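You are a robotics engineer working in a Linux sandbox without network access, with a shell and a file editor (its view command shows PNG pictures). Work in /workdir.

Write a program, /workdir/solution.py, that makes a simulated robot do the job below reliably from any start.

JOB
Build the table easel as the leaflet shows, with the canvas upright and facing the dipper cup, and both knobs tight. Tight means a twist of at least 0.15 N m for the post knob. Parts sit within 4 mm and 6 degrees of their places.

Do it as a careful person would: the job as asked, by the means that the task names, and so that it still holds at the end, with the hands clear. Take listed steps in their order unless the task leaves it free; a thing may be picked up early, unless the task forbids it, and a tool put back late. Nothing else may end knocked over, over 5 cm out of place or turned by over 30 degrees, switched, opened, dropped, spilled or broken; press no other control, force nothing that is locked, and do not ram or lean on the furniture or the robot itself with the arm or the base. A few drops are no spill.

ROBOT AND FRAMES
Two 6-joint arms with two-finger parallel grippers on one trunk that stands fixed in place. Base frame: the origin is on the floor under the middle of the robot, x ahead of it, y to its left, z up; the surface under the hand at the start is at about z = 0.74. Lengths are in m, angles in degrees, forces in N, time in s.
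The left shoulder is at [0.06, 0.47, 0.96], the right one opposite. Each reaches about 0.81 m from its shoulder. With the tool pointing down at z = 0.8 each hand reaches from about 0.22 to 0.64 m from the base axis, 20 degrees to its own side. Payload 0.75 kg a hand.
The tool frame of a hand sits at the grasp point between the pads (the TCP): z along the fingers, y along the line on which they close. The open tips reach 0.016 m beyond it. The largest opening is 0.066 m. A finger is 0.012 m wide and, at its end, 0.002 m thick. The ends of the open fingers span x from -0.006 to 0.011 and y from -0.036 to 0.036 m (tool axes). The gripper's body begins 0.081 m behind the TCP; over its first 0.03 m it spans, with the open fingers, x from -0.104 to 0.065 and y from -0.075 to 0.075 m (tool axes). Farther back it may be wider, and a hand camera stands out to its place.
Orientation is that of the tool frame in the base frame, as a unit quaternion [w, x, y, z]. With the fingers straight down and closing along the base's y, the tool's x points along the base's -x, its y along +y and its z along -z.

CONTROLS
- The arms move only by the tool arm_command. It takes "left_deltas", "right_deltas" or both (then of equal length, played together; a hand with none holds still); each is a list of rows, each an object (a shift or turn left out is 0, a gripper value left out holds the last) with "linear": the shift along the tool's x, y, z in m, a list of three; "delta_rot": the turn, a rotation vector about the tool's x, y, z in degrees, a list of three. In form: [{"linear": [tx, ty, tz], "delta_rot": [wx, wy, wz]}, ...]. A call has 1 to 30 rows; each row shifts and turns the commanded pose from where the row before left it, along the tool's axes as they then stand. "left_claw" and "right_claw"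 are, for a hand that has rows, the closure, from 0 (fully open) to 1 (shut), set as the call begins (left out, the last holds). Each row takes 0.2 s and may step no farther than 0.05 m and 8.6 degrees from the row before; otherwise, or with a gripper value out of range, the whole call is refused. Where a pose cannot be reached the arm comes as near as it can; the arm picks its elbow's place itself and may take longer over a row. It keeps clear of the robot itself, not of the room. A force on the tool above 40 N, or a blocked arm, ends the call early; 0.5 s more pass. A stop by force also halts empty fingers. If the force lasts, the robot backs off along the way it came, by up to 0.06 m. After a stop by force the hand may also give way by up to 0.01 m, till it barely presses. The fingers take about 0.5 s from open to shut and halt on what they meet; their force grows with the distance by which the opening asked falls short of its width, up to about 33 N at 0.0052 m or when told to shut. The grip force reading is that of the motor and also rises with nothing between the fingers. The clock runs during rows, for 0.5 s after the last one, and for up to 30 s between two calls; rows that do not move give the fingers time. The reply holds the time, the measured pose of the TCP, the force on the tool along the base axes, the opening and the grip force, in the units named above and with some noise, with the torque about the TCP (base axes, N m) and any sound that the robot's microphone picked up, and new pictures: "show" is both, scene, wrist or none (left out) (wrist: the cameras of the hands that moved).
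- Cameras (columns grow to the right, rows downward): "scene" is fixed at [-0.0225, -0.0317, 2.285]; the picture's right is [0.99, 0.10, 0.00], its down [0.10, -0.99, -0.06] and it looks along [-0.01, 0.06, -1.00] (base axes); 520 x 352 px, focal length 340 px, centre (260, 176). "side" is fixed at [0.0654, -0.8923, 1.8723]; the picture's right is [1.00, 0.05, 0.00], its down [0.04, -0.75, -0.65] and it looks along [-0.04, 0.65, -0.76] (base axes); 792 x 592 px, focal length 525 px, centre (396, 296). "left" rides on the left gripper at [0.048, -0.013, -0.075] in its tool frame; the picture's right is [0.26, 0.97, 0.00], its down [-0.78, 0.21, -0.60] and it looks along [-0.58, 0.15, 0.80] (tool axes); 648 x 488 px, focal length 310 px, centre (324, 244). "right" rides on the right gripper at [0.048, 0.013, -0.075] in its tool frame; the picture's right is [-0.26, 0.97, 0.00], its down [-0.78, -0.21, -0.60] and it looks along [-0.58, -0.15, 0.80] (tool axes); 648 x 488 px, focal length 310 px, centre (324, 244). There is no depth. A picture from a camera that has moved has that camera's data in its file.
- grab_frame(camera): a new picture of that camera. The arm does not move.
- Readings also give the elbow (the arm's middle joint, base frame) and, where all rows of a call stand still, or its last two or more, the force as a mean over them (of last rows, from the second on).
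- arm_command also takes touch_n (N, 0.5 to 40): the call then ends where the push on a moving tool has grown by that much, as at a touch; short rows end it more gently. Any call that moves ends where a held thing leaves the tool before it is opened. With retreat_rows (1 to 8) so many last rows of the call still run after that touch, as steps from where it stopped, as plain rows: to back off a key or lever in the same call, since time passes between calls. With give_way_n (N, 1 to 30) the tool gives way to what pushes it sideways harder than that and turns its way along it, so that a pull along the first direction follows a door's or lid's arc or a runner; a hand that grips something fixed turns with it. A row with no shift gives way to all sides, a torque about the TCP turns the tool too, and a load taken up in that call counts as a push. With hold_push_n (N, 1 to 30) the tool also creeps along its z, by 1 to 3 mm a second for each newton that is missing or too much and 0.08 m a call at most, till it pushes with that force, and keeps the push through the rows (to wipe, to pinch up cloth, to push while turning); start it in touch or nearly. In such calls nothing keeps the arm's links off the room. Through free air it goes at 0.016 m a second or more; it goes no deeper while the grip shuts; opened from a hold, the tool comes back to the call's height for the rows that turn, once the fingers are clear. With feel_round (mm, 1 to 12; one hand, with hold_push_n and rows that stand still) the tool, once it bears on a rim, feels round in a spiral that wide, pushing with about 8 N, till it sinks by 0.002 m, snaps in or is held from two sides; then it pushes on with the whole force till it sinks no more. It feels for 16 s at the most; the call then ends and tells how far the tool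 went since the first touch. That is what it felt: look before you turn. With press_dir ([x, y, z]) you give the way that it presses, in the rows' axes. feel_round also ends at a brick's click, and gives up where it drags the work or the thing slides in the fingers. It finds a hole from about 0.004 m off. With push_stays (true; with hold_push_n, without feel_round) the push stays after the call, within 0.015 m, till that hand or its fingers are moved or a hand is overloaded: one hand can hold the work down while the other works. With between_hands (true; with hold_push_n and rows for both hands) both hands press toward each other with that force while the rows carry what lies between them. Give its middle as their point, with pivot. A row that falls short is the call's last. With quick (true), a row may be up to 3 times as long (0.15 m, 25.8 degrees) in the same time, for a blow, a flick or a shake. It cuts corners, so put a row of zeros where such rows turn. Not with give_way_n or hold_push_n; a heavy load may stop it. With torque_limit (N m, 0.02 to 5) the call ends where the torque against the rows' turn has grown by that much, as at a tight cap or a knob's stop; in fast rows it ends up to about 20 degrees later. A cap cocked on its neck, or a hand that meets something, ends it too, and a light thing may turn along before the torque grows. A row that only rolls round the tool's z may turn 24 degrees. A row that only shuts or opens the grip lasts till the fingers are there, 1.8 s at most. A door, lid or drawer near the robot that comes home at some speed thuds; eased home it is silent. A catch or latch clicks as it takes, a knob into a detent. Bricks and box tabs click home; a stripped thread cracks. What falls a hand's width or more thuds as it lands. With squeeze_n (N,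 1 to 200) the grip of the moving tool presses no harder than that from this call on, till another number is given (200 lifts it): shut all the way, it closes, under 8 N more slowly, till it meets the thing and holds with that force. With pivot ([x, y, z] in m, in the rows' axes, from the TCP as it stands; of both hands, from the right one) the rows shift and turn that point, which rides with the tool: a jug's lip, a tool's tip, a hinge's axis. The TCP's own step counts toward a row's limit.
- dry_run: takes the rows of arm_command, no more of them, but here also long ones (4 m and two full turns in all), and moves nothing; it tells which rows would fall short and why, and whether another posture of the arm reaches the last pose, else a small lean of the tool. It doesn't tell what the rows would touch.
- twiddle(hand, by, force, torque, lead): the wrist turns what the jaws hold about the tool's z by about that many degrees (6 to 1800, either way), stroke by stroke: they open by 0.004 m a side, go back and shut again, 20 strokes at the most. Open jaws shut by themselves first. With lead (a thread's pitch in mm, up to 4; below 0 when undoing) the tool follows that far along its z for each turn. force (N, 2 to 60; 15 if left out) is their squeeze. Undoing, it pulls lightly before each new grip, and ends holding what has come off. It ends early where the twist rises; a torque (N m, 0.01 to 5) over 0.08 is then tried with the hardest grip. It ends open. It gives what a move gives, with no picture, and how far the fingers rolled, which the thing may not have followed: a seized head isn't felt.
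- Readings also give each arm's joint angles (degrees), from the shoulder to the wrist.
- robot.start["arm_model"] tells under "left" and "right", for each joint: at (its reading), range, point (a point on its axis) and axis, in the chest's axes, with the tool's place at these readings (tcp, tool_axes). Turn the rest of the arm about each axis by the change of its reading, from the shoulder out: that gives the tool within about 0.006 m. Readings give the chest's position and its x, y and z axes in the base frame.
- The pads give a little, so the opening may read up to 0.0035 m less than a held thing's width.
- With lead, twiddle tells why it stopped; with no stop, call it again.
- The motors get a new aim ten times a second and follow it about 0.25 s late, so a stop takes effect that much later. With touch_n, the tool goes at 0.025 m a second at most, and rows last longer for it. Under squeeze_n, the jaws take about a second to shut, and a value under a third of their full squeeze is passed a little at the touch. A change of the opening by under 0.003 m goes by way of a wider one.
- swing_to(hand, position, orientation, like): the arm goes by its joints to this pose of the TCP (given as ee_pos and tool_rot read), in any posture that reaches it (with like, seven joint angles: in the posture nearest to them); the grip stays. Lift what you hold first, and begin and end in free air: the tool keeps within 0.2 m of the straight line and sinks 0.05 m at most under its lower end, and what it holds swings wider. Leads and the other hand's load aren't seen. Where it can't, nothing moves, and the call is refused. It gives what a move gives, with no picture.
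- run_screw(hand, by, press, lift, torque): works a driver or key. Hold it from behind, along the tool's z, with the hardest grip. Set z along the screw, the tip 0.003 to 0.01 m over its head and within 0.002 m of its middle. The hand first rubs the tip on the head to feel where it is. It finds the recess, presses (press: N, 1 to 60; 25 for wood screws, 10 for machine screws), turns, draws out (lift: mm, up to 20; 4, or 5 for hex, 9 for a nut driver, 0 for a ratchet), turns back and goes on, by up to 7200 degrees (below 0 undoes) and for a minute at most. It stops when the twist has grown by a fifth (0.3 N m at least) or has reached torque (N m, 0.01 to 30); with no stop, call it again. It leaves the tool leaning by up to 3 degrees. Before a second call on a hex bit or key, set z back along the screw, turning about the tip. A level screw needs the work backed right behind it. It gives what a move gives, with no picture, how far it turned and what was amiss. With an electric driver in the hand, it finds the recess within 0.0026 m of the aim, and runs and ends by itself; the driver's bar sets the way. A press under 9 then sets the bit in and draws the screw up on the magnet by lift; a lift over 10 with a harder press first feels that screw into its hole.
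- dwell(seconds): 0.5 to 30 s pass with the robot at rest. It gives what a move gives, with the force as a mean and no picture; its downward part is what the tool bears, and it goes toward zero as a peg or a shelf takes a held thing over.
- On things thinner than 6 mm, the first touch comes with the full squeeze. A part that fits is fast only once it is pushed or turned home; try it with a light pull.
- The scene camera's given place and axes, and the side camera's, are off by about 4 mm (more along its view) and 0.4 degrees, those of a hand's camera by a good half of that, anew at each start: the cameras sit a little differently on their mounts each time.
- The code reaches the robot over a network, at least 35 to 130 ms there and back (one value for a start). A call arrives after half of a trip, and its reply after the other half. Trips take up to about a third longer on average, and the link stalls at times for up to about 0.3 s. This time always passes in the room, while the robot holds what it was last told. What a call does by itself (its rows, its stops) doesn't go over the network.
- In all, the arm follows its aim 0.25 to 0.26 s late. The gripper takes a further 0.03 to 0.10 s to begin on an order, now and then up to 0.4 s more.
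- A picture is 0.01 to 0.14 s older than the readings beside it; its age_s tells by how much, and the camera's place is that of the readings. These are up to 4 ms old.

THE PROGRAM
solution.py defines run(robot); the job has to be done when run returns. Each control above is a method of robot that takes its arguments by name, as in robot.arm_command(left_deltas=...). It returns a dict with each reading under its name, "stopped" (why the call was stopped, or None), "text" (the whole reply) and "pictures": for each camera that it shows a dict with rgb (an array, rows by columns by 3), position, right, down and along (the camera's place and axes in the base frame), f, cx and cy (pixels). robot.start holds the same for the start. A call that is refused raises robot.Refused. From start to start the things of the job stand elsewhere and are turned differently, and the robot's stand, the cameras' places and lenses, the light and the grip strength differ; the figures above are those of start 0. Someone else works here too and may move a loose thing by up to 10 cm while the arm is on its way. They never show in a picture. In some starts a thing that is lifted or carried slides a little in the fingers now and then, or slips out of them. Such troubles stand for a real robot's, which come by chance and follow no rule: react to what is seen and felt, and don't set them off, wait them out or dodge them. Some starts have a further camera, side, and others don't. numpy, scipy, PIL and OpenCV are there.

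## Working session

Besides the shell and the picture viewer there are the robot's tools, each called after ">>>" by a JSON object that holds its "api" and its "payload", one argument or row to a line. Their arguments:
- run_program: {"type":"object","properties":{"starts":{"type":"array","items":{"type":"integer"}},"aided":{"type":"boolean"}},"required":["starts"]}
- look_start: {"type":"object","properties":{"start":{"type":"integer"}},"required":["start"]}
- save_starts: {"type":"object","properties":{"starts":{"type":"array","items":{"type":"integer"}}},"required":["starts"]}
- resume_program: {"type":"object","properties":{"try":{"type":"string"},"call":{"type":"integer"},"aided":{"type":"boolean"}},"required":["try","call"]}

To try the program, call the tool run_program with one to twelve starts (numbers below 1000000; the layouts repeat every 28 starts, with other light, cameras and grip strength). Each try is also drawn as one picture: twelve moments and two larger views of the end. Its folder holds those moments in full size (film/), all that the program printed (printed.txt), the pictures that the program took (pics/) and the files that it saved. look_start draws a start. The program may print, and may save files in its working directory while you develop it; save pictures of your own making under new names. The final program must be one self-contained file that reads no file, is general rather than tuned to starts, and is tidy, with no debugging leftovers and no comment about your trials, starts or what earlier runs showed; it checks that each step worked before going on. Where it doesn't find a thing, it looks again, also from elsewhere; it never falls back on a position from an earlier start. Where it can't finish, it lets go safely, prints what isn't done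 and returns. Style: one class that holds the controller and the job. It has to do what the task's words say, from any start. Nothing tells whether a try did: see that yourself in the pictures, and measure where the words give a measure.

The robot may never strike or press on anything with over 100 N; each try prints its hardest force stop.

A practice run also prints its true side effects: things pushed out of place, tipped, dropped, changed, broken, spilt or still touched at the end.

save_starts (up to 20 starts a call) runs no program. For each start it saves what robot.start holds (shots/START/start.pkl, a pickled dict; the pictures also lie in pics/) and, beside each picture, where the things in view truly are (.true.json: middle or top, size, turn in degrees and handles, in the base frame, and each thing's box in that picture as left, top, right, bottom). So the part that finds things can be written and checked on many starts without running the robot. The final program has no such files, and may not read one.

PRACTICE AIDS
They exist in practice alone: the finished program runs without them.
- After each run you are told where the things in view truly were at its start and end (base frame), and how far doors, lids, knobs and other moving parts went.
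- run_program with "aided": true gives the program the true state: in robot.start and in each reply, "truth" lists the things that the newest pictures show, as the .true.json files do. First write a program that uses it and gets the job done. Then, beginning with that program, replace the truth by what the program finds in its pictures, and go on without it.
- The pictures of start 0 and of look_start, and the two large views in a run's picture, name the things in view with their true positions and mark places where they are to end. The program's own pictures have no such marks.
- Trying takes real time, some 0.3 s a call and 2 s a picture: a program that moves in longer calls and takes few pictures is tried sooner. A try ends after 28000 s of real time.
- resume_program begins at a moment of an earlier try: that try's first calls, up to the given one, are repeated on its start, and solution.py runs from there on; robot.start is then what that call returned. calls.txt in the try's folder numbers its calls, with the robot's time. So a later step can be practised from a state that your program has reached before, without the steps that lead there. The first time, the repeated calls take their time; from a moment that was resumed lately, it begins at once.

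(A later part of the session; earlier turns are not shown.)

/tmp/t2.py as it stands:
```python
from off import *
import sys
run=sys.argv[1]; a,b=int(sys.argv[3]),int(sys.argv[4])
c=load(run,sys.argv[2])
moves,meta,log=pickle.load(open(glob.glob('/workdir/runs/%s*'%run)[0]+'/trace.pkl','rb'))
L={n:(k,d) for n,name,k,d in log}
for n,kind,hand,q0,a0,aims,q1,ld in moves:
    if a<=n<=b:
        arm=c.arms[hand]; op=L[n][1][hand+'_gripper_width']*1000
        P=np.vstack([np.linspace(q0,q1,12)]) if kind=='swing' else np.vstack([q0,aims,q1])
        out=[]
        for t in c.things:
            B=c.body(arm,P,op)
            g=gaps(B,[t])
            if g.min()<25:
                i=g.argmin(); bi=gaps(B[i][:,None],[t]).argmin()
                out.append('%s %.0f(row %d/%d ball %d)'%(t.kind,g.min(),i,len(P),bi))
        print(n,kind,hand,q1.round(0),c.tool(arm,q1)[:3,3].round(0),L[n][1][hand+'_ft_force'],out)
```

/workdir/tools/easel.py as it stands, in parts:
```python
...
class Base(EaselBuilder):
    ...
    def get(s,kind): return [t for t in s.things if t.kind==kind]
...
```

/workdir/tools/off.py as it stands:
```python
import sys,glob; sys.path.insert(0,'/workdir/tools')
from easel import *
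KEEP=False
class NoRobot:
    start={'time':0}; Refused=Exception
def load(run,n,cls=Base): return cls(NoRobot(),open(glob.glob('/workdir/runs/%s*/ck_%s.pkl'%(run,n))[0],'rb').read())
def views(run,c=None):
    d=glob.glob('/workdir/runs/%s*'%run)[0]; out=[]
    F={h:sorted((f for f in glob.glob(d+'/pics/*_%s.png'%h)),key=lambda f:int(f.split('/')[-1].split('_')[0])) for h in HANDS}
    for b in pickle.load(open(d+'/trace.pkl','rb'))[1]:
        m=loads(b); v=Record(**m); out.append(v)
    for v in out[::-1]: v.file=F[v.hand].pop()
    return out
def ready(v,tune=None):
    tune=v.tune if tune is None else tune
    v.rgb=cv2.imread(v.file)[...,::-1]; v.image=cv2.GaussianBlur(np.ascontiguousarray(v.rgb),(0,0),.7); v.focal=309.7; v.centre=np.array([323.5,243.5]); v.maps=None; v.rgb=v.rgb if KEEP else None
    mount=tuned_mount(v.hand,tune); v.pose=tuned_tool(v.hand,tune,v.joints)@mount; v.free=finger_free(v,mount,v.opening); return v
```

>>> {"api": "run_program", "payload": {
  "starts": [56,59,62,67,75,76,79,80,81,82,83,125],
  "aided": true
}}

```text
start 56: the program ran to its end; ended at 1513 s after 862 calls; force stops 0; side effects: none; picture: runs/038_start56/film.png
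truly, at the start (base frame, m): easel foot middle [0.54, -0.014, 0.759], turned 92.0 degrees; easel post middle [0.609, 0.274, 0.851], turned -75.0 degrees; square collar middle [0.265, 0.368, 0.753], turned 90.0 degrees; easel post middle [0.627, 0.206, 0.851], turned -75.0 degrees; square collar middle [0.513, 0.167, 0.753], turned -35.0 degrees; grooved ledge middle [0.335, 0.044, 0.748], turned -13.0 degrees; landscape canvas middle [0.568, -0.229, 0.791], turned -82.0 degrees; clamp bar middle [0.336, -0.156, 0.748], turned -90.0 degrees; head rail middle [0.257, -0.156, 0.746], turned 97.0 degrees; dipper cup middle [0.348, 0.252, 0.754], turned -31.0 degrees; post knob middle [0.462, -0.17, 0.748], turned 167.0 degrees; post knob middle [0.405, -0.151, 0.748], turned -161.0 degrees
truly, at the end (base frame, m): easel foot middle [0.338, 0.0, 0.759], turned -92.0 degrees; easel post middle [0.363, 0.079, 0.855], turned 178.0 degrees; square collar middle [0.363, 0.079, 0.791], turned -2.0 degrees; easel post middle [0.357, -0.081, 0.855], turned 177.0 degrees; square collar middle [0.357, -0.081, 0.791], turned -2.0 degrees; grooved ledge middle [0.35, -0.001, 0.812], turned -92.0 degrees; landscape canvas middle [0.36, -0.001, 0.86], turned -92.0 degrees; clamp bar middle [0.36, -0.001, 0.909], turned 88.0 degrees; head rail middle [0.36, -0.002, 0.942], turned 88.0 degrees; dipper cup middle [0.294, 0.0, 0.766], turned -135.0 degrees; post knob middle [0.357, -0.081, 0.956], turned 85.0 degrees; post knob middle [0.363, 0.079, 0.956], turned 24.0 degrees
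   STOPPED 501 arm_command stopped in row 9 (right hand): the held thing left the tool; the commanded pose is
Looking again: the clamp slipped out of the fingers.
The easel is built.

start 59: the program ran to its end; ended at 635 s after 386 calls; force stops 6, the hardest at 61 N; side effects: none; picture: runs/038_start59/film.png
truly, at the start (base frame, m): easel foot middle [0.57, 0.024, 0.759], turned -84.0 degrees; easel post middle [0.59, 0.298, 0.851], turned -84.0 degrees; square collar middle [0.508, 0.336, 0.753], turned -13.0 degrees; easel post middle [0.598, 0.228, 0.851], turned -84.0 degrees; square collar middle [0.371, 0.13, 0.753], turned 59.0 degrees; grooved ledge middle [0.379, 0.313, 0.748], turned 61.0 degrees; landscape canvas middle [0.589, -0.217, 0.791], turned -72.0 degrees; clamp bar middle [0.322, -0.292, 0.748], turned -71.0 degrees; head rail middle [0.418, -0.178, 0.746], turned 93.0 degrees; dipper cup middle [0.388, -0.034, 0.754], turned -76.0 degrees; post knob middle [0.305, -0.09, 0.748], turned 98.0 degrees; post knob middle [0.664, -0.225, 0.748], turned 2.0 degrees; canvas rest middle [0.589, -0.217, 0.748], turned -72.0 degrees; post holder middle [0.594, 0.263, 0.753], turned -84.0 degrees
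truly, at the end (base frame, m): easel foot middle [0.409, 0.222, 0.759], turned 28.0 degrees; easel post middle [0.329, 0.204, 0.855], turned -62.0 degrees; square collar middle [0.329, 0.204, 0.791], turned 28.0 degrees; easel post middle [0.47, 0.279, 0.855], turned -62.0 degrees; square collar middle [0.469, 0.279, 0.791], turned 118.0 degrees; grooved ledge middle [0.357, 0.332, 0.748], turned 42.0 degrees; landscape canvas middle [0.589, -0.217, 0.791], turned -72.0 degrees; clamp bar middle [0.322, -0.292, 0.748], turned -71.0 degrees; head rail middle [0.426, -0.199, 0.746], turned -29.0 degrees; dipper cup middle [0.452, -0.15, 0.754], turned -150.0 degrees; post knob middle [0.283, 0.194, 0.748], turned -13.0 degrees; post knob middle [0.664, -0.225, 0.748], turned 2.0 degrees
   STOPPED 377 swing_to stopped (left hand): the force on the tool passed its limit at 40 N (the readings are
   STOPPED 380 swing_to stopped (left hand): the force on the tool passed its limit at 40 N (the readings are
   STOPPED 381 swing_to stopped (left hand): the force on the tool passed its limit at 46 N (the readings are
   STOPPED 382 swing_to stopped (left hand): the force on the tool passed its limit at 48 N (the readings are
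   STOPPED 383 swing_to stopped (left hand): the force on the tool passed its limit at 48 N (the readings are
   STOPPED 384 swing_to stopped (left hand): the force on the tool passed its limit at 61 N (the readings are
Stopped: the left arm found no free way.
Not done: ledge, canvas, clamp, rail, knob, knob, cup.

start 62: the program ran to its end; ended at 991 s after 606 calls; force stops 0; side effects: none; picture: runs/038_start62/film.png
truly, at the start (base frame, m): easel foot middle [0.498, -0.05, 0.759], turned -90.0 degrees; easel post middle [0.492, 0.242, 0.851], turned -67.0 degrees; square collar middle [0.33, -0.076, 0.753], turned -130.0 degrees; easel post middle [0.519, 0.177, 0.851], turned -67.0 degrees; square collar middle [0.643, -0.025, 0.753], turned 1.0 degrees; grooved ledge middle [0.348, 0.261, 0.748], turned 78.0 degrees; landscape canvas middle [0.613, -0.334, 0.791], turned -54.0 degrees; clamp bar middle [0.444, -0.314, 0.748], turned -99.0 degrees; head rail middle [0.33, -0.235, 0.746], turned 88.0 degrees; dipper cup middle [0.38, 0.086, 0.754], turned -92.0 degrees; post knob middle [0.522, -0.432, 0.748], turned 133.0 degrees; post knob middle [0.58, -0.231, 0.748], turned -120.0 degrees; post holder middle [0.505, 0.21, 0.753], turned -67.0 degrees; canvas rest middle [0.613, -0.334, 0.748], turned -54.0 degrees
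truly, at the end (base frame, m): easel foot middle [0.365, -0.021, 0.759], turned -91.0 degrees; easel post middle [0.388, 0.059, 0.855], turned 179.0 degrees; square collar middle [0.389, 0.059, 0.791], turned 178.0 degrees; easel post middle [0.384, -0.101, 0.855], turned 179.0 degrees; square collar middle [0.385, -0.101, 0.791], turned 179.0 degrees; grooved ledge middle [0.377, -0.02, 0.812], turned -91.0 degrees; landscape canvas middle [0.386, -0.021, 0.86], turned -92.0 degrees; clamp bar middle [0.386, -0.021, 0.909], turned -92.0 degrees; head rail middle [0.393, -0.226, 0.752], turned 143.0 degrees; dipper cup middle [0.396, 0.153, 0.754], turned 47.0 degrees; post knob middle [0.522, -0.432, 0.748], turned 133.0 degrees; post knob middle [0.296, 0.129, 0.748], turned -33.0 degrees
Looking again: the clamp is not where it was.
Looking again: the rail slipped out of the fingers.
   STOPPED 571 arm_command stopped in row 1 (right hand): the held thing left the tool; the commanded pose is
Stopped: the rail was not found again.
Not done: rail, knob, knob, cup.

start 67: the program ran to its end; ended at 1550 s after 898 calls; force stops 0; side effects: none; picture: runs/038_start67/film.png
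truly, at the start (base frame, m): easel foot middle [0.472, -0.072, 0.759], turned -77.0 degrees; easel post middle [0.525, 0.175, 0.851], turned -80.0 degrees; square collar middle [0.313, 0.165, 0.753], turned 73.0 degrees; easel post middle [0.537, 0.106, 0.851], turned -80.0 degrees; square collar middle [0.649, 0.189, 0.753], turned -99.0 degrees; grooved ledge middle [0.227, 0.201, 0.748], turned -82.0 degrees; landscape canvas middle [0.546, -0.331, 0.791], turned -93.0 degrees; clamp bar middle [0.326, -0.489, 0.748], turned -162.0 degrees; head rail middle [0.207, -0.297, 0.746], turned -91.0 degrees; dipper cup middle [0.248, -0.094, 0.754], turned -48.0 degrees; post knob middle [0.309, -0.327, 0.748], turned 84.0 degrees; post knob middle [0.376, -0.311, 0.748], turned -171.0 degrees; post holder middle [0.531, 0.14, 0.753], turned -80.0 degrees; canvas rest middle [0.546, -0.331, 0.748], turned -93.0 degrees; leaflet middle [0.704, -0.312, 0.873], turned -88.0 degrees
truly, at the end (base frame, m): easel foot middle [0.35, -0.001, 0.759], turned -90.0 degrees; easel post middle [0.372, 0.079, 0.855], turned 179.0 degrees; square collar middle [0.372, -0.08, 0.791], turned -90.0 degrees; easel post middle [0.372, -0.08, 0.855], turned 179.0 degrees; square collar middle [0.372, 0.079, 0.791], turned 90.0 degrees; grooved ledge middle [0.362, -0.001, 0.812], turned -90.0 degrees; landscape canvas middle [0.372, -0.001, 0.86], turned -90.0 degrees; clamp bar middle [0.372, -0.001, 0.909], turned 90.0 degrees; head rail middle [0.372, 0.0, 0.942], turned -90.0 degrees; dipper cup middle [0.305, 0.0, 0.766], turned -141.0 degrees; post knob middle [0.372, -0.08, 0.956], turned 0.0 degrees; post knob middle [0.372, 0.079, 0.956], turned 77.0 degrees; long frame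 moulding middle [0.37, 0.49, 0.751], turned -2.0 degrees
Looking again: the cup is not where it was.
The easel is built.

start 75: the program ran to its end; ended at 1610 s after 897 calls; force stops 0; side effects: none; picture: runs/038_start75/film.png
truly, at the start (base frame, m): easel foot middle [0.433, 0.092, 0.759], turned -71.0 degrees; easel post middle [0.504, 0.404, 0.851], turned -98.0 degrees; square collar middle [0.38, 0.42, 0.753], turned 72.0 degrees; easel post middle [0.495, 0.334, 0.851], turned -98.0 degrees; square collar middle [0.265, 0.3, 0.753], turned -112.0 degrees; grooved ledge middle [0.316, 0.439, 0.748], turned 88.0 degrees; landscape canvas middle [0.47, -0.166, 0.791], turned -91.0 degrees; clamp bar middle [0.363, -0.168, 0.748], turned 104.0 degrees; head rail middle [0.209, -0.06, 0.746], turned -88.0 degrees; dipper cup middle [0.271, 0.044, 0.754], turned 175.0 degrees; post knob middle [0.549, -0.157, 0.748], turned -109.0 degrees; post knob middle [0.272, 0.106, 0.748], turned 148.0 degrees; canvas rest middle [0.47, -0.166, 0.748], turned -91.0 degrees; post holder middle [0.5, 0.369, 0.753], turned -98.0 degrees
truly, at the end (base frame, m): easel foot middle [0.348, 0.0, 0.759], turned -106.0 degrees; easel post middle [0.391, 0.07, 0.855], turned 75.0 degrees; square collar middle [0.347, -0.083, 0.791], turned -106.0 degrees; easel post middle [0.347, -0.083, 0.855], turned 72.0 degrees; square collar middle [0.391, 0.07, 0.791], turned -16.0 degrees; grooved ledge middle [0.359, -0.004, 0.812], turned -106.0 degrees; landscape canvas middle [0.369, -0.006, 0.86], turned -106.0 degrees; clamp bar middle [0.369, -0.006, 0.909], turned 74.0 degrees; head rail middle [0.369, -0.006, 0.942], turned -107.0 degrees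; dipper cup middle [0.306, 0.012, 0.766], turned 58.0 degrees; post knob middle [0.347, -0.083, 0.956], turned -9.0 degrees; post knob middle [0.391, 0.07, 0.956], turned -144.0 degrees; manikin forearm middle [0.395, -0.51, 0.784], turned -90.0 degrees; manikin forearm middle [0.395, -0.57, 0.784], turned -90.0 degrees; manikin shin middle [0.465, -0.51, 0.786], turned -90.0 degrees
The easel is built.

start 76: the program ran to its end; ended at 1329 s after 768 calls; force stops 0; side effects: none; picture: runs/038_start76/film.png
truly, at the start (base frame, m): easel foot middle [0.5, 0.099, 0.759], turned -85.0 degrees; easel post middle [0.562, 0.389, 0.851], turned -82.0 degrees; square collar middle [0.327, 0.15, 0.753], turned -12.0 degrees; easel post middle [0.572, 0.319, 0.851], turned -82.0 degrees; square collar middle [0.705, 0.44, 0.753], turned -144.0 degrees; grooved ledge middle [0.438, 0.358, 0.748], turned 91.0 degrees; landscape canvas middle [0.564, -0.103, 0.791], turned -94.0 degrees; clamp bar middle [0.641, 0.059, 0.748], turned 87.0 degrees; head rail middle [0.634, -0.18, 0.746], turned -89.0 degrees; dipper cup middle [0.468, -0.084, 0.754], turned -133.0 degrees; post knob middle [0.344, 0.04, 0.748], turned -132.0 degrees; post knob middle [0.459, -0.225, 0.748], turned -78.0 degrees; canvas rest middle [0.564, -0.103, 0.748], turned -94.0 degrees; post holder middle [0.567, 0.354, 0.753], turned -82.0 degrees; leaflet middle [0.795, -0.107, 0.873], turned -96.0 degrees; manikin forearm middle [0.495, -0.51, 0.784], turned -90.0 degrees
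truly, at the end (base frame, m): easel foot middle [0.35, 0.005, 0.759], turned -89.0 degrees; easel post middle [0.371, 0.086, 0.855], turned 180.0 degrees; square collar middle [0.373, -0.074, 0.791], turned 91.0 degrees; easel post middle [0.373, -0.074, 0.855], turned 179.0 degrees; square collar middle [0.371, 0.086, 0.791], turned -179.0 degrees; grooved ledge middle [0.362, 0.006, 0.812], turned -89.0 degrees; landscape canvas middle [0.372, 0.006, 0.86], turned -89.0 degrees; clamp bar middle [0.372, 0.006, 0.909], turned 91.0 degrees; head rail middle [0.372, 0.006, 0.942], turned 92.0 degrees; dipper cup middle [0.305, 0.005, 0.766], turned 129.0 degrees; post knob middle [0.371, 0.086, 0.956], turned 23.0 degrees; post knob middle [0.373, -0.074, 0.956], turned 87.0 degrees
The easel is built.

start 79: the program ran to its end; ended at 1371 s after 770 calls; force stops 0; side effects: none; picture: runs/038_start79/film.png
truly, at the start (base frame, m): easel foot middle [0.435, 0.093, 0.759], turned -90.0 degrees; easel post middle [0.429, 0.395, 0.851], turned -95.0 degrees; square collar middle [0.559, 0.143, 0.753], turned 118.0 degrees; easel post middle [0.423, 0.325, 0.851], turned -95.0 degrees; square collar middle [0.714, 0.338, 0.753], turned 152.0 degrees; grooved ledge middle [0.299, 0.392, 0.748], turned 103.0 degrees; landscape canvas middle [0.5, -0.209, 0.791], turned -79.0 degrees; clamp bar middle [0.306, 0.124, 0.748], turned -100.0 degrees; head rail middle [0.301, -0.136, 0.746], turned -120.0 degrees; dipper cup middle [0.522, 0.282, 0.754], turned -52.0 degrees; post knob middle [0.422, -0.104, 0.748], turned 1.0 degrees; post knob middle [0.423, -0.227, 0.748], turned 57.0 degrees; canvas rest middle [0.5, -0.209, 0.748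], turned -79.0 degrees; post holder middle [0.426, 0.36, 0.753], turned -95.0 degrees; leaflet middle [0.743, -0.033, 0.873], turned -89.0 degrees
truly, at the end (base frame, m): easel foot middle [0.351, 0.007, 0.759], turned -89.0 degrees; easel post middle [0.372, 0.087, 0.855], turned 90.0 degrees; square collar middle [0.374, -0.073, 0.791], turned -180.0 degrees; easel post middle [0.374, -0.073, 0.855], turned 89.0 degrees; square collar middle [0.372, 0.087, 0.791], turned -179.0 degrees; grooved ledge middle [0.363, 0.007, 0.812], turned -89.0 degrees; landscape canvas middle [0.373, 0.007, 0.86], turned -89.0 degrees; clamp bar middle [0.373, 0.007, 0.909], turned -89.0 degrees; head rail middle [0.373, 0.008, 0.942], turned -89.0 degrees; dipper cup middle [0.306, 0.007, 0.766], turned 26.0 degrees; post knob middle [0.372, 0.087, 0.956], turned 85.0 degrees; post knob middle [0.374, -0.073, 0.956], turned -55.0 degrees; manikin forearm middle [0.445, -0.51, 0.784], turned -90.0 degrees
The easel is built.

start 80: the program ran to its end; ended at 1666 s after 935 calls; force stops 0; side effects: none; picture: runs/038_start80/film.png
truly, at the start (base frame, m): easel foot middle [0.447, 0.019, 0.759], turned 94.0 degrees; easel post middle [0.605, 0.216, 0.851], turned -60.0 degrees; square collar middle [0.609, 0.049, 0.753], turned 179.0 degrees; easel post middle [0.639, 0.155, 0.851], turned -60.0 degrees; square collar middle [0.262, 0.109, 0.753], turned 136.0 degrees; grooved ledge middle [0.441, 0.276, 0.748], turned 133.0 degrees; landscape canvas middle [0.466, -0.29, 0.791], turned -86.0 degrees; clamp bar middle [0.332, -0.238, 0.748], turned -94.0 degrees; head rail middle [0.275, -0.297, 0.746], turned -95.0 degrees; dipper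 cup middle [0.326, -0.088, 0.754], turned 169.0 degrees; post knob middle [0.48, -0.2, 0.748], turned 83.0 degrees; post knob middle [0.47, -0.133, 0.748], turned 131.0 degrees; canvas rest middle [0.466, -0.29, 0.748], turned -86.0 degrees
truly, at the end (base frame, m): easel foot middle [0.354, 0.001, 0.759], turned -89.0 degrees; easel post middle [0.378, -0.078, 0.855], turned 180.0 degrees; square collar middle [0.378, -0.078, 0.791], turned 91.0 degrees; easel post middle [0.374, 0.082, 0.855], turned -90.0 degrees; square collar middle [0.374, 0.082, 0.791], turned -89.0 degrees; grooved ledge middle [0.366, 0.002, 0.812], turned -89.0 degrees; landscape canvas middle [0.376, 0.004, 0.862], turned -89.0 degrees; clamp bar middle [0.376, 0.002, 0.911], turned 91.0 degrees; head rail middle [0.377, 0.002, 0.942], turned 92.0 degrees; dipper cup middle [0.31, 0.001, 0.766], turned -18.0 degrees; post knob middle [0.378, -0.078, 0.956], turned -4.0 degrees; post knob middle [0.374, 0.082, 0.956], turned -65.0 degrees
Looking again: the ledge is not where it was.
Looking again: the clamp slipped out of the fingers.
   STOPPED 555 arm_command stopped in row 1 (right hand): the held thing left the tool; the commanded pose is
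Looking again: the rail slipped out of the fingers.
   STOPPED 625 arm_command stopped in row 1 (right hand): the held thing left the tool; the commanded pose is
The easel is built.

start 81: the program ran to its end; ended at 1537 s after 861 calls; force stops 0; side effects: none; picture: runs/038_start81/film.png
truly, at the start (base frame, m): easel foot middle [0.485, 0.028, 0.759], turned -75.0 degrees; easel post middle [0.514, 0.295, 0.851], turned -79.0 degrees; square collar middle [0.616, 0.244, 0.753], turned -5.0 degrees; easel post middle [0.527, 0.226, 0.851], turned -79.0 degrees; square collar middle [0.586, 0.417, 0.753], turned -31.0 degrees; grooved ledge middle [0.361, 0.294, 0.748], turned 118.0 degrees; landscape canvas middle [0.587, -0.209, 0.791], turned -108.0 degrees; clamp bar middle [0.482, -0.231, 0.748], turned 85.0 degrees; head rail middle [0.315, -0.123, 0.746], turned -103.0 degrees; dipper cup middle [0.314, 0.032, 0.754], turned 25.0 degrees; post knob middle [0.414, -0.22, 0.748], turned 87.0 degrees; post knob middle [0.623, 0.143, 0.748], turned 102.0 degrees; post holder middle [0.52, 0.261, 0.753], turned -79.0 degrees; canvas rest middle [0.587, -0.209, 0.748], turned -108.0 degrees
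truly, at the end (base frame, m): easel foot middle [0.365, 0.006, 0.759], turned -89.0 degrees; easel post middle [0.385, 0.086, 0.855], turned 180.0 degrees; square collar middle [0.389, -0.073, 0.791], turned -89.0 degrees; easel post middle [0.389, -0.074, 0.855], turned 180.0 degrees; square collar middle [0.385, 0.086, 0.791], turned -179.0 degrees; grooved ledge middle [0.377, 0.006, 0.812], turned -89.0 degrees; landscape canvas middle [0.387, 0.006, 0.86], turned -89.0 degrees; clamp bar middle [0.387, 0.006, 0.909], turned -89.0 degrees; head rail middle [0.387, 0.007, 0.942], turned 92.0 degrees; dipper cup middle [0.321, 0.006, 0.766], turned -69.0 degrees; post knob middle [0.389, -0.073, 0.956], turned -8.0 degrees; post knob middle [0.385, 0.086, 0.956], turned -92.0 degrees
Looking again: the collar is not where it was.
The easel is built.

start 82: the program ran to its end; ended at 1528 s after 881 calls; force stops 0; side effects: none; picture: runs/038_start82/film.png
truly, at the start (base frame, m): easel foot middle [0.462, -0.033, 0.759], turned 88.0 degrees; easel post middle [0.649, 0.161, 0.851], turned -118.0 degrees; square collar middle [0.52, 0.2, 0.753], turned 32.0 degrees; easel post middle [0.616, 0.099, 0.851], turned -118.0 degrees; square collar middle [0.596, 0.363, 0.753], turned 140.0 degrees; grooved ledge middle [0.351, 0.272, 0.748], turned 82.0 degrees; landscape canvas middle [0.605, -0.343, 0.791], turned -99.0 degrees; clamp bar middle [0.422, -0.336, 0.748], turned -103.0 degrees; head rail middle [0.338, -0.098, 0.746], turned -90.0 degrees; dipper cup middle [0.428, 0.12, 0.754], turned -13.0 degrees; post knob middle [0.601, -0.184, 0.748], turned -55.0 degrees; post knob middle [0.443, -0.187, 0.748], turned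 150.0 degrees; post holder middle [0.632, 0.13, 0.753], turned -118.0 degrees
truly, at the end (base frame, m): easel foot middle [0.368, 0.0, 0.759], turned -87.0 degrees; easel post middle [0.393, -0.078, 0.855], turned -178.0 degrees; square collar middle [0.393, -0.078, 0.791], turned -87.0 degrees; easel post middle [0.385, 0.081, 0.855], turned -178.0 degrees; square collar middle [0.386, 0.082, 0.791], turned 92.0 degrees; grooved ledge middle [0.379, 0.001, 0.812], turned -87.0 degrees; landscape canvas middle [0.389, 0.002, 0.86], turned -87.0 degrees; clamp bar middle [0.389, 0.001, 0.909], turned 93.0 degrees; head rail middle [0.389, 0.002, 0.942], turned 93.0 degrees; dipper cup middle [0.323, -0.001, 0.766], turned 91.0 degrees; post knob middle [0.385, 0.081, 0.956], turned -162.0 degrees; post knob middle [0.393, -0.078, 0.956], turned 44.0 degrees
Looking again: the cup is not where it was.
The easel is built.

start 83: the program ran to its end; ended at 1478 s after 810 calls; force stops 0; side effects: none; picture: runs/038_start83/film.png
truly, at the start (base frame, m): easel foot middle [0.423, 0.025, 0.759], turned -84.0 degrees; easel post middle [0.607, 0.141, 0.851], turned -70.0 degrees; square collar middle [0.306, 0.267, 0.753], turned -165.0 degrees; easel post middle [0.631, 0.075, 0.851], turned -70.0 degrees; square collar middle [0.3, 0.098, 0.753], turned -176.0 degrees; grooved ledge middle [0.411, 0.293, 0.748], turned 83.0 degrees; landscape canvas middle [0.543, -0.224, 0.791], turned -81.0 degrees; clamp bar middle [0.449, -0.372, 0.748], turned -89.0 degrees; head rail middle [0.343, -0.251, 0.746], turned -96.0 degrees; dipper cup middle [0.265, -0.038, 0.754], turned 17.0 degrees; post knob middle [0.547, -0.02, 0.748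], turned -53.0 degrees; post knob middle [0.463, -0.165, 0.748], turned 67.0 degrees; post holder middle [0.619, 0.108, 0.753], turned -70.0 degrees
truly, at the end (base frame, m): easel foot middle [0.336, 0.008, 0.759], turned -90.0 degrees; easel post middle [0.359, -0.072, 0.855], turned -91.0 degrees; square collar middle [0.358, 0.088, 0.791], turned -180.0 degrees; easel post middle [0.358, 0.088, 0.855], turned -91.0 degrees; square collar middle [0.359, -0.072, 0.791], turned 0.0 degrees; grooved ledge middle [0.349, 0.008, 0.812], turned -90.0 degrees; landscape canvas middle [0.359, 0.008, 0.86], turned -90.0 degrees; clamp bar middle [0.359, 0.008, 0.909], turned -90.0 degrees; head rail middle [0.359, 0.008, 0.942], turned 91.0 degrees; dipper cup middle [0.293, 0.008, 0.766], turned 109.0 degrees; post knob middle [0.358, 0.088, 0.956], turned 10.0 degrees; post knob middle [0.359, -0.072, 0.956], turned -27.0 degrees
The easel is built.

start 125: the program ran to its end; ended at 1574 s after 861 calls; force stops 0; side effects: none; picture: runs/038_start125/film.png
truly, at the start (base frame, m): easel foot middle [0.462, -0.001, 0.759], turned 82.0 degrees; easel post middle [0.527, 0.264, 0.851], turned -61.0 degrees; square collar middle [0.33, 0.412, 0.753], turned 0.0 degrees; easel post middle [0.561, 0.203, 0.851], turned -61.0 degrees; square collar middle [0.378, 0.242, 0.753], turned 64.0 degrees; grooved ledge middle [0.265, 0.271, 0.748], turned -53.0 degrees; landscape canvas middle [0.463, -0.255, 0.791], turned -72.0 degrees; clamp bar middle [0.317, -0.225, 0.748], turned -106.0 degrees; head rail middle [0.224, 0.014, 0.746], turned -94.0 degrees; dipper cup middle [0.325, 0.028, 0.754], turned 24.0 degrees; post knob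 middle [0.32, 0.102, 0.748], turned -109.0 degrees; canvas rest middle [0.463, -0.255, 0.748], turned -72.0 degrees; post holder middle [0.544, 0.234, 0.753], turned -61.0 degrees; leaflet middle [0.687, -0.144, 0.873], turned -86.0 degrees; manikin forearm middle [0.395, -0.56, 0.784], turned -90.0 degrees; manikin shin middle [0.465, -0.56, 0.786], turned -90.0 degrees
truly, at the end (base frame, m): easel foot middle [0.344, 0.007, 0.759], turned -94.0 degrees; easel post middle [0.371, 0.085, 0.855], turned 175.0 degrees; square collar middle [0.361, -0.075, 0.791], turned 176.0 degrees; easel post middle [0.361, -0.075, 0.855], turned 175.0 degrees; square collar middle [0.372, 0.085, 0.791], turned 176.0 degrees; grooved ledge middle [0.357, 0.006, 0.812], turned -94.0 degrees; landscape canvas middle [0.366, 0.005, 0.86], turned -94.0 degrees; clamp bar middle [0.366, 0.005, 0.909], turned 86.0 degrees; head rail middle [0.366, 0.005, 0.942], turned 87.0 degrees; dipper cup middle [0.301, 0.009, 0.766], turned -6.0 degrees; post knob middle [0.371, 0.085, 0.956], turned -33.0 degrees; manikin forearm middle [0.395, -0.56, 0.784], turned -90.0 degrees
The easel is built.
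```

```bash
cd /workdir
./lg 038 59 340 400; ./py /tmp/t2.py 038_start59 $(ls runs/038_start59/ck_* | sed 's/.*ck_//;s/.pkl//' | sort -n | awk '$1<372' | tail -1) 360 386 | cut -c1-190
```

```text
[340 553s]   locate collar [ 3.3  0.8 -0.7  0.2] sup 0.94/66 err 4/1
[345 565s]   settled in 3 [-0.1 -0.3 -0.4]
[346 567s]   grip 24.9 33.2 [ 0.8 -1.  -0.8 -0.2 -0.5  0.1]
[355 581s]   foot 0.2 0.2 0.3 0.0 0.1 -0.1 | foot 0.83/101 post 0.76/96 post 0.69/47 collar 0.81/37 collar 0.60/76 
[355 581s]   foot -0.0 0.7 -0.4 -0.0 0.0 -0.1 | foot 0.83/101 post 0.74/96 post 0.71/50 collar 0.81/37 collar 0.87/73 
[355 581s]   hold [-2.6  0.1  1.2  0.4  1.1 -0. ] 2
[358 585s]   foot 0.6 -0.1 0.7 -0.1 -0.1 0.3 | foot 0.87/94 post 0.63/45 post 0.62/48 collar 0.88/24 collar 0.87/73 
[358 585s]   foot -0.0 0.0 0.1 0.0 0.0 -0.1 | foot 0.88/94 post 0.66/46 post 0.65/48 collar 0.88/24 collar 0.87/71 
[358 585s]   hold [ 0.7  0.1  0.1 -0.5 -1.2  0.3] 2
[362 597s]   settled in 4 [0.7 0.3 1.7 0.7 0.3 1.7 0.7 0.3 1.7 0.7 0.3 1.7]
[363 599s]   h 153.7 [-0.3 -0.8 -0.1] [0.8, -2.1, 1.6]
[364 600s]   foot -0.3 0.0 -0.2 0.0 0.0 0.1 | foot 0.89/92 post 0.77/19 post 0.69/49 collar 0.88/24 collar 0.85/69 
[364 600s]   foot -0.1 0.1 -0.2 0.0 0.0 -0.0 | foot 0.89/92 post 0.77/18 post 0.69/49 collar 0.88/24 collar 0.84/69 
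[364 600s]   hold [-0.  -0.   0.1 -0.  -0.3 -0.2] 2
[364 600s]   h 153.9 [-0.3 -0.7 -0. ] [0.8, -1.0, 1.9]
[365 602s]   h 123.3 [-0.8 -1.2 -0. ] [0.7, -1.3, 0.7]
[366 604s]   h 91.7 [-0.9 -0.8 -0. ] [0.6, 0.5, 0.9]
[367 606s]   h 62.6 [-0.9 -1.2 -0. ] [-0.7, -0.4, 2.0]
[368 608s]   h 32.2 [ 0.1 -1.2 -0. ] [-2.8, 12.1, 3.6]
[369 610s]   h 3.5 [ 0.9 -0.9 -0. ] [-2.2, 8.9, 4.3]
[369 610s]   LOWER collar True
[373 616s]   foot -0.3 -0.8 -0.6 0.2 0.1 0.0 | foot 0.88/154 post 0.67/94 post 0.74/56 collar 0.81/96 SEAT 0.3 0.2 0.4 -0.0 -0.0 0.8
[373 616s] calib 25 med 1.2 max 1.8 [1.2 1.3]
[373 616s] CK step ledge rss 261 cpu 58
[373 616s] take ledge left cost 22 tilt 16 [382. 311. 742.] final
   STOPPED 377 swing_to stopped (left hand): the force on the tool passed its limit at 40 N (the readings are from after the stop); the commanded pose is now the measured one
   STOPPED 380 swing_to stopped (left hand): the force on the tool passed its limit at 40 N (the readings are from after the stop); the commanded pose is now the measured one
   STOPPED 381 swing_to stopped (left hand): the force on the tool passed its limit at 46 N (the readings are from after the stop); the commanded pose is now the measured one
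   STOPPED 382 swing_to stopped (left hand): the force on the tool passed its limit at 48 N (the readings are from after the stop); the commanded pose is now the measured one
   STOPPED 383 swing_to stopped (left hand): the force on the tool passed its limit at 48 N (the readings are from after the stop); the commanded pose is now the measured one
   STOPPED 384 swing_to stopped (left hand): the force on the tool passed its limit at 61 N (the readings are from after the stop); the commanded pose is now the measured one
    raise RuntimeError(f"the {arm.hand} arm found no free way")
RuntimeError: the left arm found no free way
Stopped: the left arm found no free way.
[384 632s] CK withdraw cpu 59
Not done: ledge, canvas, clamp, rail, knob, knob, cup.
[386 635s] CK end cpu 59
real 1142 s cpu 59
360 steer left [ 74.  51.  44. -56.  77.  86.] [375. -73. 960.] [1.3, -1.8, 1.8] ['post 6(row 11/13 ball 3)']
361 steer left [ 74.  51.  44. -55.  78.  85.] [375. -73. 961.] [0.2, -0.7, 1.5] ['post 6(row 11/13 ball 3)']
362 steer left [ 74.  51.  44. -55.  77.  85.] [376. -73. 960.] [1.1, -1.3, 1.6] ['post 6(row 11/13 ball 3)']
363 steer left [ 74.  52.  45. -56.  77.  86.] [375. -74. 952.] [0.8, -2.1, 1.6] ['post 4(row 7/8 ball 1)']
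365 steer left [ 74.  53.  47. -56.  75.  90.] [374. -74. 921.] [0.7, -1.3, 0.7] ['post 1(row 3/9 ball 3)']
366 steer left [ 74.  55.  49. -57.  72.  94.] [374. -74. 889.] [0.6, 0.5, 0.9] ['post 1(row 7/9 ball 3)']
367 steer left [ 74.  58.  50. -58.  71.  97.] [374. -74. 860.] [-0.7, -0.4, 2.0] ['post 1(row 7/9 ball 3)']
368 steer left [ 74.  61.  49. -59.  69.  99.] [375. -74. 830.] [-2.8, 12.1, 3.6] ['post -3(row 7/9 ball 3)']
369 steer left [ 74.  65.  48. -60.  68. 101.] [376. -74. 801.] [-2.2, 8.9, 4.3] ['foot 8(row 8/9 ball 13)', 'post -4(row 7/9 ball 3)']
370 steer left [ 74.  65.  48. -60.  68. 101.] [376. -74. 802.] [0.3, 1.5, -4.3] ['foot 8(row 0/3 ball 13)', 'post -6(row 1/3 ball 4)']
371 steer left [ 74.  65.  48. -60.  69. 101.] [376. -74. 802.] [0.3, -5.9, -1.0] ['foot 10(row 0/7 ball 1)', 'post 0(row 1/7 ball 3)']
372 steer left [ 79.  58.  54. -59.  73. 103.] [324. -78. 838.] [2.1, -8.5, -3.3] ['foot 10(row 0/10 ball 1)', 'post 4(row 1/10 ball 3)']
374 swing right [13. -5. 94. 34. 92. 19.] [ 351. -290. 1100.] [3.4, 1.1, 0.8] []
375 swing right [ 10. -30.  95.   0. 100.  -0.] [ 278. -435. 1181.] [2.4, 1.0, 1.7] []
376 steer left [ 79.  58.  54. -58.  73. 103.] [324. -77. 839.] [-1.6, 5.4, 1.2] []
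377 swing left [ 82.  55.  46. -65.  71. 105.] [ 312. -131.  937.] [0.0, 4.4, -0.9] []
378 swing left [ 56.  34.  75. -43.  56. 109.] [465.  53. 926.] [4.7, -6.6, -1.1] ['post -2(row 6/12 ball 23)', 'post -11(row 10/12 ball 33)']
379 swing left [ 32.  13. 105. -21.  40. 112.] [481. 253. 923.] [6.6, -4.2, -1.4] ['post -3(row 0/12 ball 33)']
380 swing left [ 33.  13. 109. -22.  42. 112.] [460. 265. 898.] [0.3, -0.4, 3.9] []
381 swing left [ 33.  13. 109. -24.  42. 113.] [458. 267. 898.] [3.8, -1.2, 4.5] []
382 swing left [ 33.  13. 110. -24.  42. 114.] [457. 269. 896.] [1.0, -1.0, 1.8] []
383 swing left [ 33.  13. 110. -25.  42. 114.] [455. 270. 897.] [3.4, -1.8, 3.2] []
384 swing left [ 34.  13. 110. -25.  43. 115.] [454. 271. 897.] [3.1, 0.7, 1.7] []
385 swing left [ 22.  -8. 102. -13.  72.  58.] [ 417.  367. 1060.] [0.6, -0.4, -2.9] []
386 swing left [ 10. -30.  95.   0. 100.   0.] [ 285.  426. 1187.] [0.7, -0.4, -3.7] []
```

```bash
cd /workdir && ./lg 038 62 545 610; ./lg 038 80 505 640
```

```text
[546 908s]   settled in 3 [-0.2  0.1 -1.1 -0.2  0.1 -1.1 -0.2  0.1 -0.7 -0.2  0.1 -0.7]
[547 909s]   h 29.7 [ 0.7  0.3 -0.7  0.7  0.3 -0.1] [-0.1, 1.0, 1.7]
[548 910s]   foot 0.0 0.5 0.2 0.0 0.1 -0.2 | foot 0.85/12 post 0.87/20 post 0.69/31 canvas 0.92/41 clamp 0.92/106 
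[548 910s]   foot 0.1 0.0 -0.0 0.0 0.0 -0.0 | foot 0.85/12 post 0.85/20 post 0.69/31 canvas 0.93/41 clamp 0.92/106 
[548 910s]   hold [-0.4  0.1  0.3 -0.   0.1 -0. ] 2
[548 910s]   h 28.6 [ 1.  -0.3  0.   0.1 -0.3 -0.2] [0.9, 1.0, 1.2]
[549 913s]   h 0.7 [ 0.4  0.1 -1.2  1.1  0.1 -0. ] [0.2, 1.0, 2.5]
[549 913s]   LOWER clamp True
[553 920s]   foot -0.7 -0.8 -0.1 0.1 0.0 0.1 | foot 0.86/12 post 0.81/54 post 0.82/98 clamp 0.90/95 SEAT -0.2 0.1 -0.3 -0.1 0.2 -0.6
[553 920s] CK step rail rss 263 cpu 91
[553 920s] take rail right cost 16 tilt 15 [ 300. -278.  740.] final
[563 933s]   locate rail [ 1.9  0.1 -0.3  0.1] sup 0.94/44 err 4/0
[566 939s]   settled in 1 [0.4 0.3 0.7]
[567 941s]   grip 23.3 20.5 [ 1.7  1.4  0.2 -0.  -0.2 -0.2]
Looking again: the rail slipped out of the fingers.
[570 946s] CK seek rail cpu 92
[570 946s]   at [ 391. -207.  902.]
   STOPPED 571 arm_command stopped in row 1 (right hand): the held thing left the tool; the commanded pose is now the measured one
[584 962s] find rail [ 244. -254.  740.] 90 m 0.03 s 0.32 err 58/1
[606 991s] find rail [ 398. -225.  740.] 141 m 0.03 s 0.26 err 8/2
    truth head rail [0.393, -0.226, 0.752] 143.0 90 [0.74, 0.764] 
    raise LookupError(f"the {lost.kind} slipped out of the fingers", lost)
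LookupError: ('the rail slipped out of the fingers', namespace(kind='rail', shape=namespace(points=array([[-100.  ,    9.33,    0.  ],
Stopped: the rail was not found again.
[606 991s] CK withdraw cpu 99
Not done: rail, knob, knob, cup.
[606 991s] CK end cpu 99
real 1840 s cpu 99
[508 886s]   settled in 4 [-0.1  0.5  1.2]
[509 888s]   grip 15.0 28.5 [-0.1  0.5  1.  -0.   0.   0.2]
[517 898s]   foot -0.3 1.5 0.2 0.2 -0.3 -0.3 | foot 0.85/102 post 0.57/3 post 0.72/76 ledge 0.91/179 canvas 0.76/34 
[517 898s]   foot -0.0 -0.3 -0.9 -0.0 -0.1 0.0 | foot 0.85/103 post 0.57/3 post 0.76/75 ledge 0.90/180 canvas 0.92/33 
[517 898s]   hold [ 0.7  0.2  0.   0.1  0.2 -0.1] 2
[520 906s]   foot 0.8 0.6 0.0 -0.0 0.1 0.1 | foot 0.84/111 post 0.59/3 post 0.72/62 ledge 0.87/123 canvas 0.93/63 
[520 906s]   foot -0.0 0.0 0.0 0.0 0.0 0.1 | foot 0.82/111 post 0.60/3 post 0.73/62 ledge 0.87/123 canvas 0.92/63 
[520 906s]   hold [ 0.5  0.  -0.7  0.   0.1 -0.1] 2
[522 913s]   settled in 2 [-0.6 -0.1 -0.7 -0.6 -0.1 -0.7  0.1 -0.1  0.1  0.1 -0.1  0.1]
[523 915s]   h 3.8 [ 1.1  1.2 -0.   1.9  1.2 -0.1] [0.0, -1.8, 8.1]
[523 915s]   RUB 2.5
[524 921s]   h 4.2 [ 1.7  1.5 -0.   2.2  1.5 -0.6] [-5.1, -8.6, 2.6]
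[524 921s]   RUB 5
[525 927s]   h 4.4 [ 1.9  2.4 -0.   2.1  2.4 -0.6] [-2.0, -3.9, 6.2]
[526 928s]   foot 0.1 -0.3 0.4 0.1 0.2 -0.1 | foot 0.81/121 post 0.55/2 post 0.74/63 ledge 0.90/123 canvas 0.71/55 
[526 928s]   foot 0.0 -0.1 0.4 -0.0 -0.0 0.1 | foot 0.81/121 post 0.55/2 post 0.76/63 ledge 0.87/126 canvas 0.76/58 
[526 928s]   hold [-0.4 -1.9  0.1 -1.3  0.4 -0.3] 2
[526 928s]   h 4.0 [ 0.8  4.2 -0.3  0.5  4.2 -1.5] [-2.4, -4.2, 4.4]
[526 928s]   LOWER canvas False
[528 931s]   foot 0.0 -0.1 -0.7 0.1 0.0 -0.2 | foot 0.82/122 post 0.81/9 post 0.75/63 ledge 0.90/139 canvas 0.92/63 
[528 931s]   foot 0.0 0.1 0.2 -0.0 -0.1 0.0 | foot 0.83/122 post 0.81/9 post 0.75/63 ledge 0.91/139 canvas 0.91/63 
[528 931s]   hold [ 0.3  1.8  0.4  1.  -0.7  0.7] 2
[532 943s]   settled in 4 [-0.1 -1.9 -2.2 -0.1 -1.9 -2.2 -0.2 -1.9 -1.4 -0.2 -1.9 -1.4]
[533 945s]   h 1.4 [ 0.6  0.5 -0.1  0.7  0.5 -0.3] [0.9, 0.1, 1.0]
[534 946s]   foot -0.2 -0.3 -0.2 -0.1 -0.0 -0.1 | foot 0.82/120 post 0.51/2 post 0.74/63 ledge 0.88/129 canvas 0.89/55 
[534 946s]   foot -0.0 0.1 0.1 -0.0 -0.0 0.0 | foot 0.81/120 post 0.53/2 post 0.74/63 ledge 0.86/134 canvas 0.87/55 
[534 946s]   hold [ 0.2 -0.5 -0.4 -0.2  0.  -0.4] 2
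[534 946s]   h 0.9 [ 0.6 -0.4 -0.2 -0.2 -0.4 -0.5] [1.7, 0.9, 0.8]
[534 946s]   LOWER canvas True
[538 954s]   foot -0.3 -0.3 1.1 -0.2 -0.3 0.0 | foot 0.86/124 post 0.70/45 post 0.73/115 canvas 0.63/71 SEAT -0.1 0.2 0.7 -0.4 0.3 -0.9
[538 954s] calib 30 med 1.2 max 2.6 [2.6 1.1]
[538 954s] CK step clamp rss 265 cpu 93
[538 954s] take clamp right cost 13 tilt 15 [ 326. -238.  741.] final
[546 966s]   locate clamp [ 0.4  0.4 -0.3  0. ] sup 0.93/45 err 6/1
[552 980s]   settled in 4 [-0.3 -0.1 -0.2]
[553 982s]   grip 27.4 29.0 [ 0.7  1.1 -0.7  0.  -0.1  0.1]
Looking again: the clamp slipped out of the fingers.
[554 984s] CK seek clamp cpu 94
[554 984s]   at [ 325. -238.  786.]
   STOPPED 555 arm_command stopped in row 1 (right hand): the held thing left the tool; the commanded pose is now the measured one
[568 1001s] find clamp [ 338. -240.  741.] 78 m 0.65 s 0.93 err 5/8
    truth clamp bar [0.345, -0.24, 0.748] -102.0 0 [0.74, 0.756] 
[568 1001s] CK step clamp rss 265 cpu 95
[568 1001s] take clamp right cost 17 tilt 15 [ 338. -240.  741.] final
[572 1008s]   locate clamp [-0.1 -0.2 -0.2 -0.1] sup 0.93/44 err 6/8
[576 1016s]   settled in 2 [-0.1  0.1 -0.2]
[577 1018s]   grip 27.4 28.9 [ 0.2  1.1 -0.2  0.2 -0.1  0.2]
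[589 1035s]   foot 0.7 -0.1 0.4 -0.0 -0.3 -0.0 | foot 0.63/9 post 0.88/22 post 0.94/45 canvas 0.56/37 clamp 0.93/67 
[589 1035s]   foot -0.0 -0.0 0.1 0.0 0.0 -0.1 | foot 0.69/8 post 0.88/22 post 0.94/45 canvas 0.60/37 clamp 0.93/67 
[589 1035s]   hold [-0.5 -0.1  0.4 -0.2  0.2 -0.2] 2
[592 1039s]   foot 0.7 -0.0 -1.2 -0.0 -0.0 0.1 | foot 0.86/12 post 0.80/18 post 0.60/26 canvas 0.52/37 clamp 0.91/98 
[592 1039s]   foot 0.0 0.1 0.1 0.0 0.1 -0.0 | foot 0.86/12 post 0.79/18 post 0.62/26 canvas 0.50/37 clamp 0.91/98 
[592 1039s]   hold [1.3 0.  0.2 0.1 0.5 0.1] 2
[596 1051s]   settled in 4 [ 0.6 -1.2  0.2  0.6 -1.2  0.2  0.7 -1.2  0.3  0.7 -1.2  0.3]
[597 1052s]   h 27.8 [0.5 0.1 0.2 0.5 0.1 0.1] [1.1, 0.6, 1.1]
[598 1053s]   foot 0.3 0.1 0.7 -0.1 -0.0 -0.0 | foot 0.87/13 post 0.88/22 post 0.79/26 canvas 0.51/37 clamp 0.89/92 
[598 1053s]   foot 0.0 0.1 0.0 0.0 0.0 -0.0 | foot 0.87/13 post 0.88/22 post 0.79/27 canvas 0.51/37 clamp 0.90/92 
[598 1053s]   hold [-0.5 -0.   0.1 -0.1 -0.3 -0.1] 2
[598 1053s]   h 27.3 [-0.9  0.6 -0.7 -0.   0.6  0. ] [0.9, 1.0, 0.6]
[599 1056s]   h 5.4 [ 0.8  1.5 -0.   1.4  1.5 -1.6] [0.4, -0.2, 8.2]
[599 1056s]   LOWER clamp True
[603 1062s]   foot -0.3 -0.1 2.4 -0.2 -0.2 -0.3 | foot 0.62/11 post 0.91/23 post 0.84/90 clamp 0.57/69 SEAT -0.1 0.2 1.1 -0.1 0.2 0.1
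[603 1062s] CK step rail rss 265 cpu 100
[603 1062s] take rail right cost 19 tilt 15 [ 268. -297.  740.] final
[615 1077s]   locate rail [-0.6 -0.9 -0.3 -0.1] sup 0.83/44 err 6/1
[621 1091s]   settled in 4 [-0.4  0.3  0.5]
[622 1093s]   grip 22.9 29.0 [-0.4  0.4  0.2  0.  -0.1  0.2]
Looking again: the rail slipped out of the fingers.
[624 1097s] CK seek rail cpu 101
[624 1097s]   at [ 313. -308.  837.]
   STOPPED 625 arm_command stopped in row 1 (right hand): the held thing left the tool; the commanded pose is now the measured one
[638 1114s] find rail [ 319. -303.  740.] 45 m 0.68 s 0.96 err 7/0
    truth head rail [0.326, -0.303, 0.746] -135.0 0 [0.74, 0.752] 
[638 1114s] CK step rail rss 265 cpu 103
[638 1114s] take rail right cost 30 tilt -15 [ 319. -303.  740.] final
```

```bash
cd /workdir && cat > /tmp/t3.py <<'E'
from off import *
import sys,re
run=sys.argv[1]; a,b=int(sys.argv[2]),int(sys.argv[3])
moves,meta,log=pickle.load(open(glob.glob('/workdir/runs/%s*'%run)[0]+'/trace.pkl','rb'))
for n,name,k,d in log:
    if a<=n<=b:
        h=k.get('hand') or [x[:-7] for x in k if x.endswith('deltas')][0]
        print(n,name,{x:(len(y) if x.endswith('deltas') else np.round(y,2).tolist() if isinstance(y,list) else y) for x,y in k.items() if x!='orientation'},'\n    ',' | '.join(l for l in d['text'].split('\n') if not l.startswith(('chest','left' if h=='right' else 'right')) and 'tool_rot' not in l)[:700])
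E
./py /tmp/t3.py 038_start59 376 379; ls runs/038_start59/film; grep -n "STOPPED.*swing" runs/036*/printed.txt | cut -c1-150
```

```text
376 arm_command {'left_deltas': 5, 'left_claw': 0.06060606060606055} 
     time: 622.6 | left_ee_pos: [0.3288, -0.0707, 0.8402] | left_ft_force: [-1.6, 5.4, 1.2] | left_mean force: [-0.88, 5.39, 0.81] | left_wrist_torque: [-0.1, 0.05, -0.05] | left_gripper_width: 0.062 | left_grasp_force: 0.1 | left_joint angles: [79.2, 58.3, 0.0, 53.6, -58.2, 73.0, 102.8] | left_elbow: [0.1161, 0.1883, 1.0657] | left joints allow a turn about the tool's z of: [140.0, -70.0]
377 swing_to {'hand': 'left', 'position': [0.31, -0.11, 1.16], 'like': [83.09, 37.9, 0.0, 41.2, -67.85, 69.71, 105.69]} 
     time: 624.4 | left_ee_pos: [0.3176, -0.1248, 0.9377] | left_ft_force: [0.0, 4.4, -0.9] | left_wrist_torque: [-0.04, 0.01, -0.09] | left_gripper_width: 0.062 | left_grasp_force: 0.1 | left_joint angles: [81.9, 55.0, 0.0, 45.7, -65.1, 70.6, 105.3] | left_elbow: [0.0995, 0.1931, 1.0856] | stops so far: 1, the hardest at 40 N | stopped (left hand): the force on the tool passed its limit at 40 N (the readings are from after the stop); the commanded pose is now the measured one
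378 swing_to {'hand': 'left', 'position': [0.46, 0.06, 0.95], 'like': [56.89, 31.64, 0.0, 75.77, -42.81, 55.25, 108.69]} 
     time: 625.8 | left_ee_pos: [0.4675, 0.0609, 0.9248] | left_ft_force: [4.7, -6.6, -1.1] | left_wrist_torque: [0.16, 0.04, 0.14] | left_gripper_width: 0.0626 | left_grasp_force: 0.8 | left_joint angles: [56.4, 34.0, 0.0, 75.3, -42.9, 55.8, 108.7] | left_elbow: [0.1804, 0.287, 1.173] | stops so far: 1, the hardest at 40 N
379 swing_to {'hand': 'left', 'position': [0.48, 0.26, 0.93], 'like': [32.01, 10.93, 0.0, 105.73, -20.3, 39.89, 111.94]} 
     time: 627.1 | left_ee_pos: [0.48, 0.2602, 0.9201] | left_ft_force: [6.6, -4.2, -1.4] | left_wrist_torque: [0.1, 0.14, 0.04] | left_gripper_width: 0.0625 | left_grasp_force: 0.7 | left_joint angles: [32.1, 12.8, 0.0, 105.2, -20.8, 40.2, 112.0] | left_elbow: [0.1645, 0.4026, 1.242] | stops so far: 1, the hardest at 40 N
00_0s.png
01_25s.png
02_56s.png
03_78s.png
04_103s.png
05_156s.png
06_209s.png
07_259s.png
08_324s.png
09_400s.png
10_526s.png
11_635s.png
runs/036_start20/printed.txt:29:   STOPPED 127 swing_to stopped (left hand): the force on the tool passed its limit at 40 N (the readings are from aft
```

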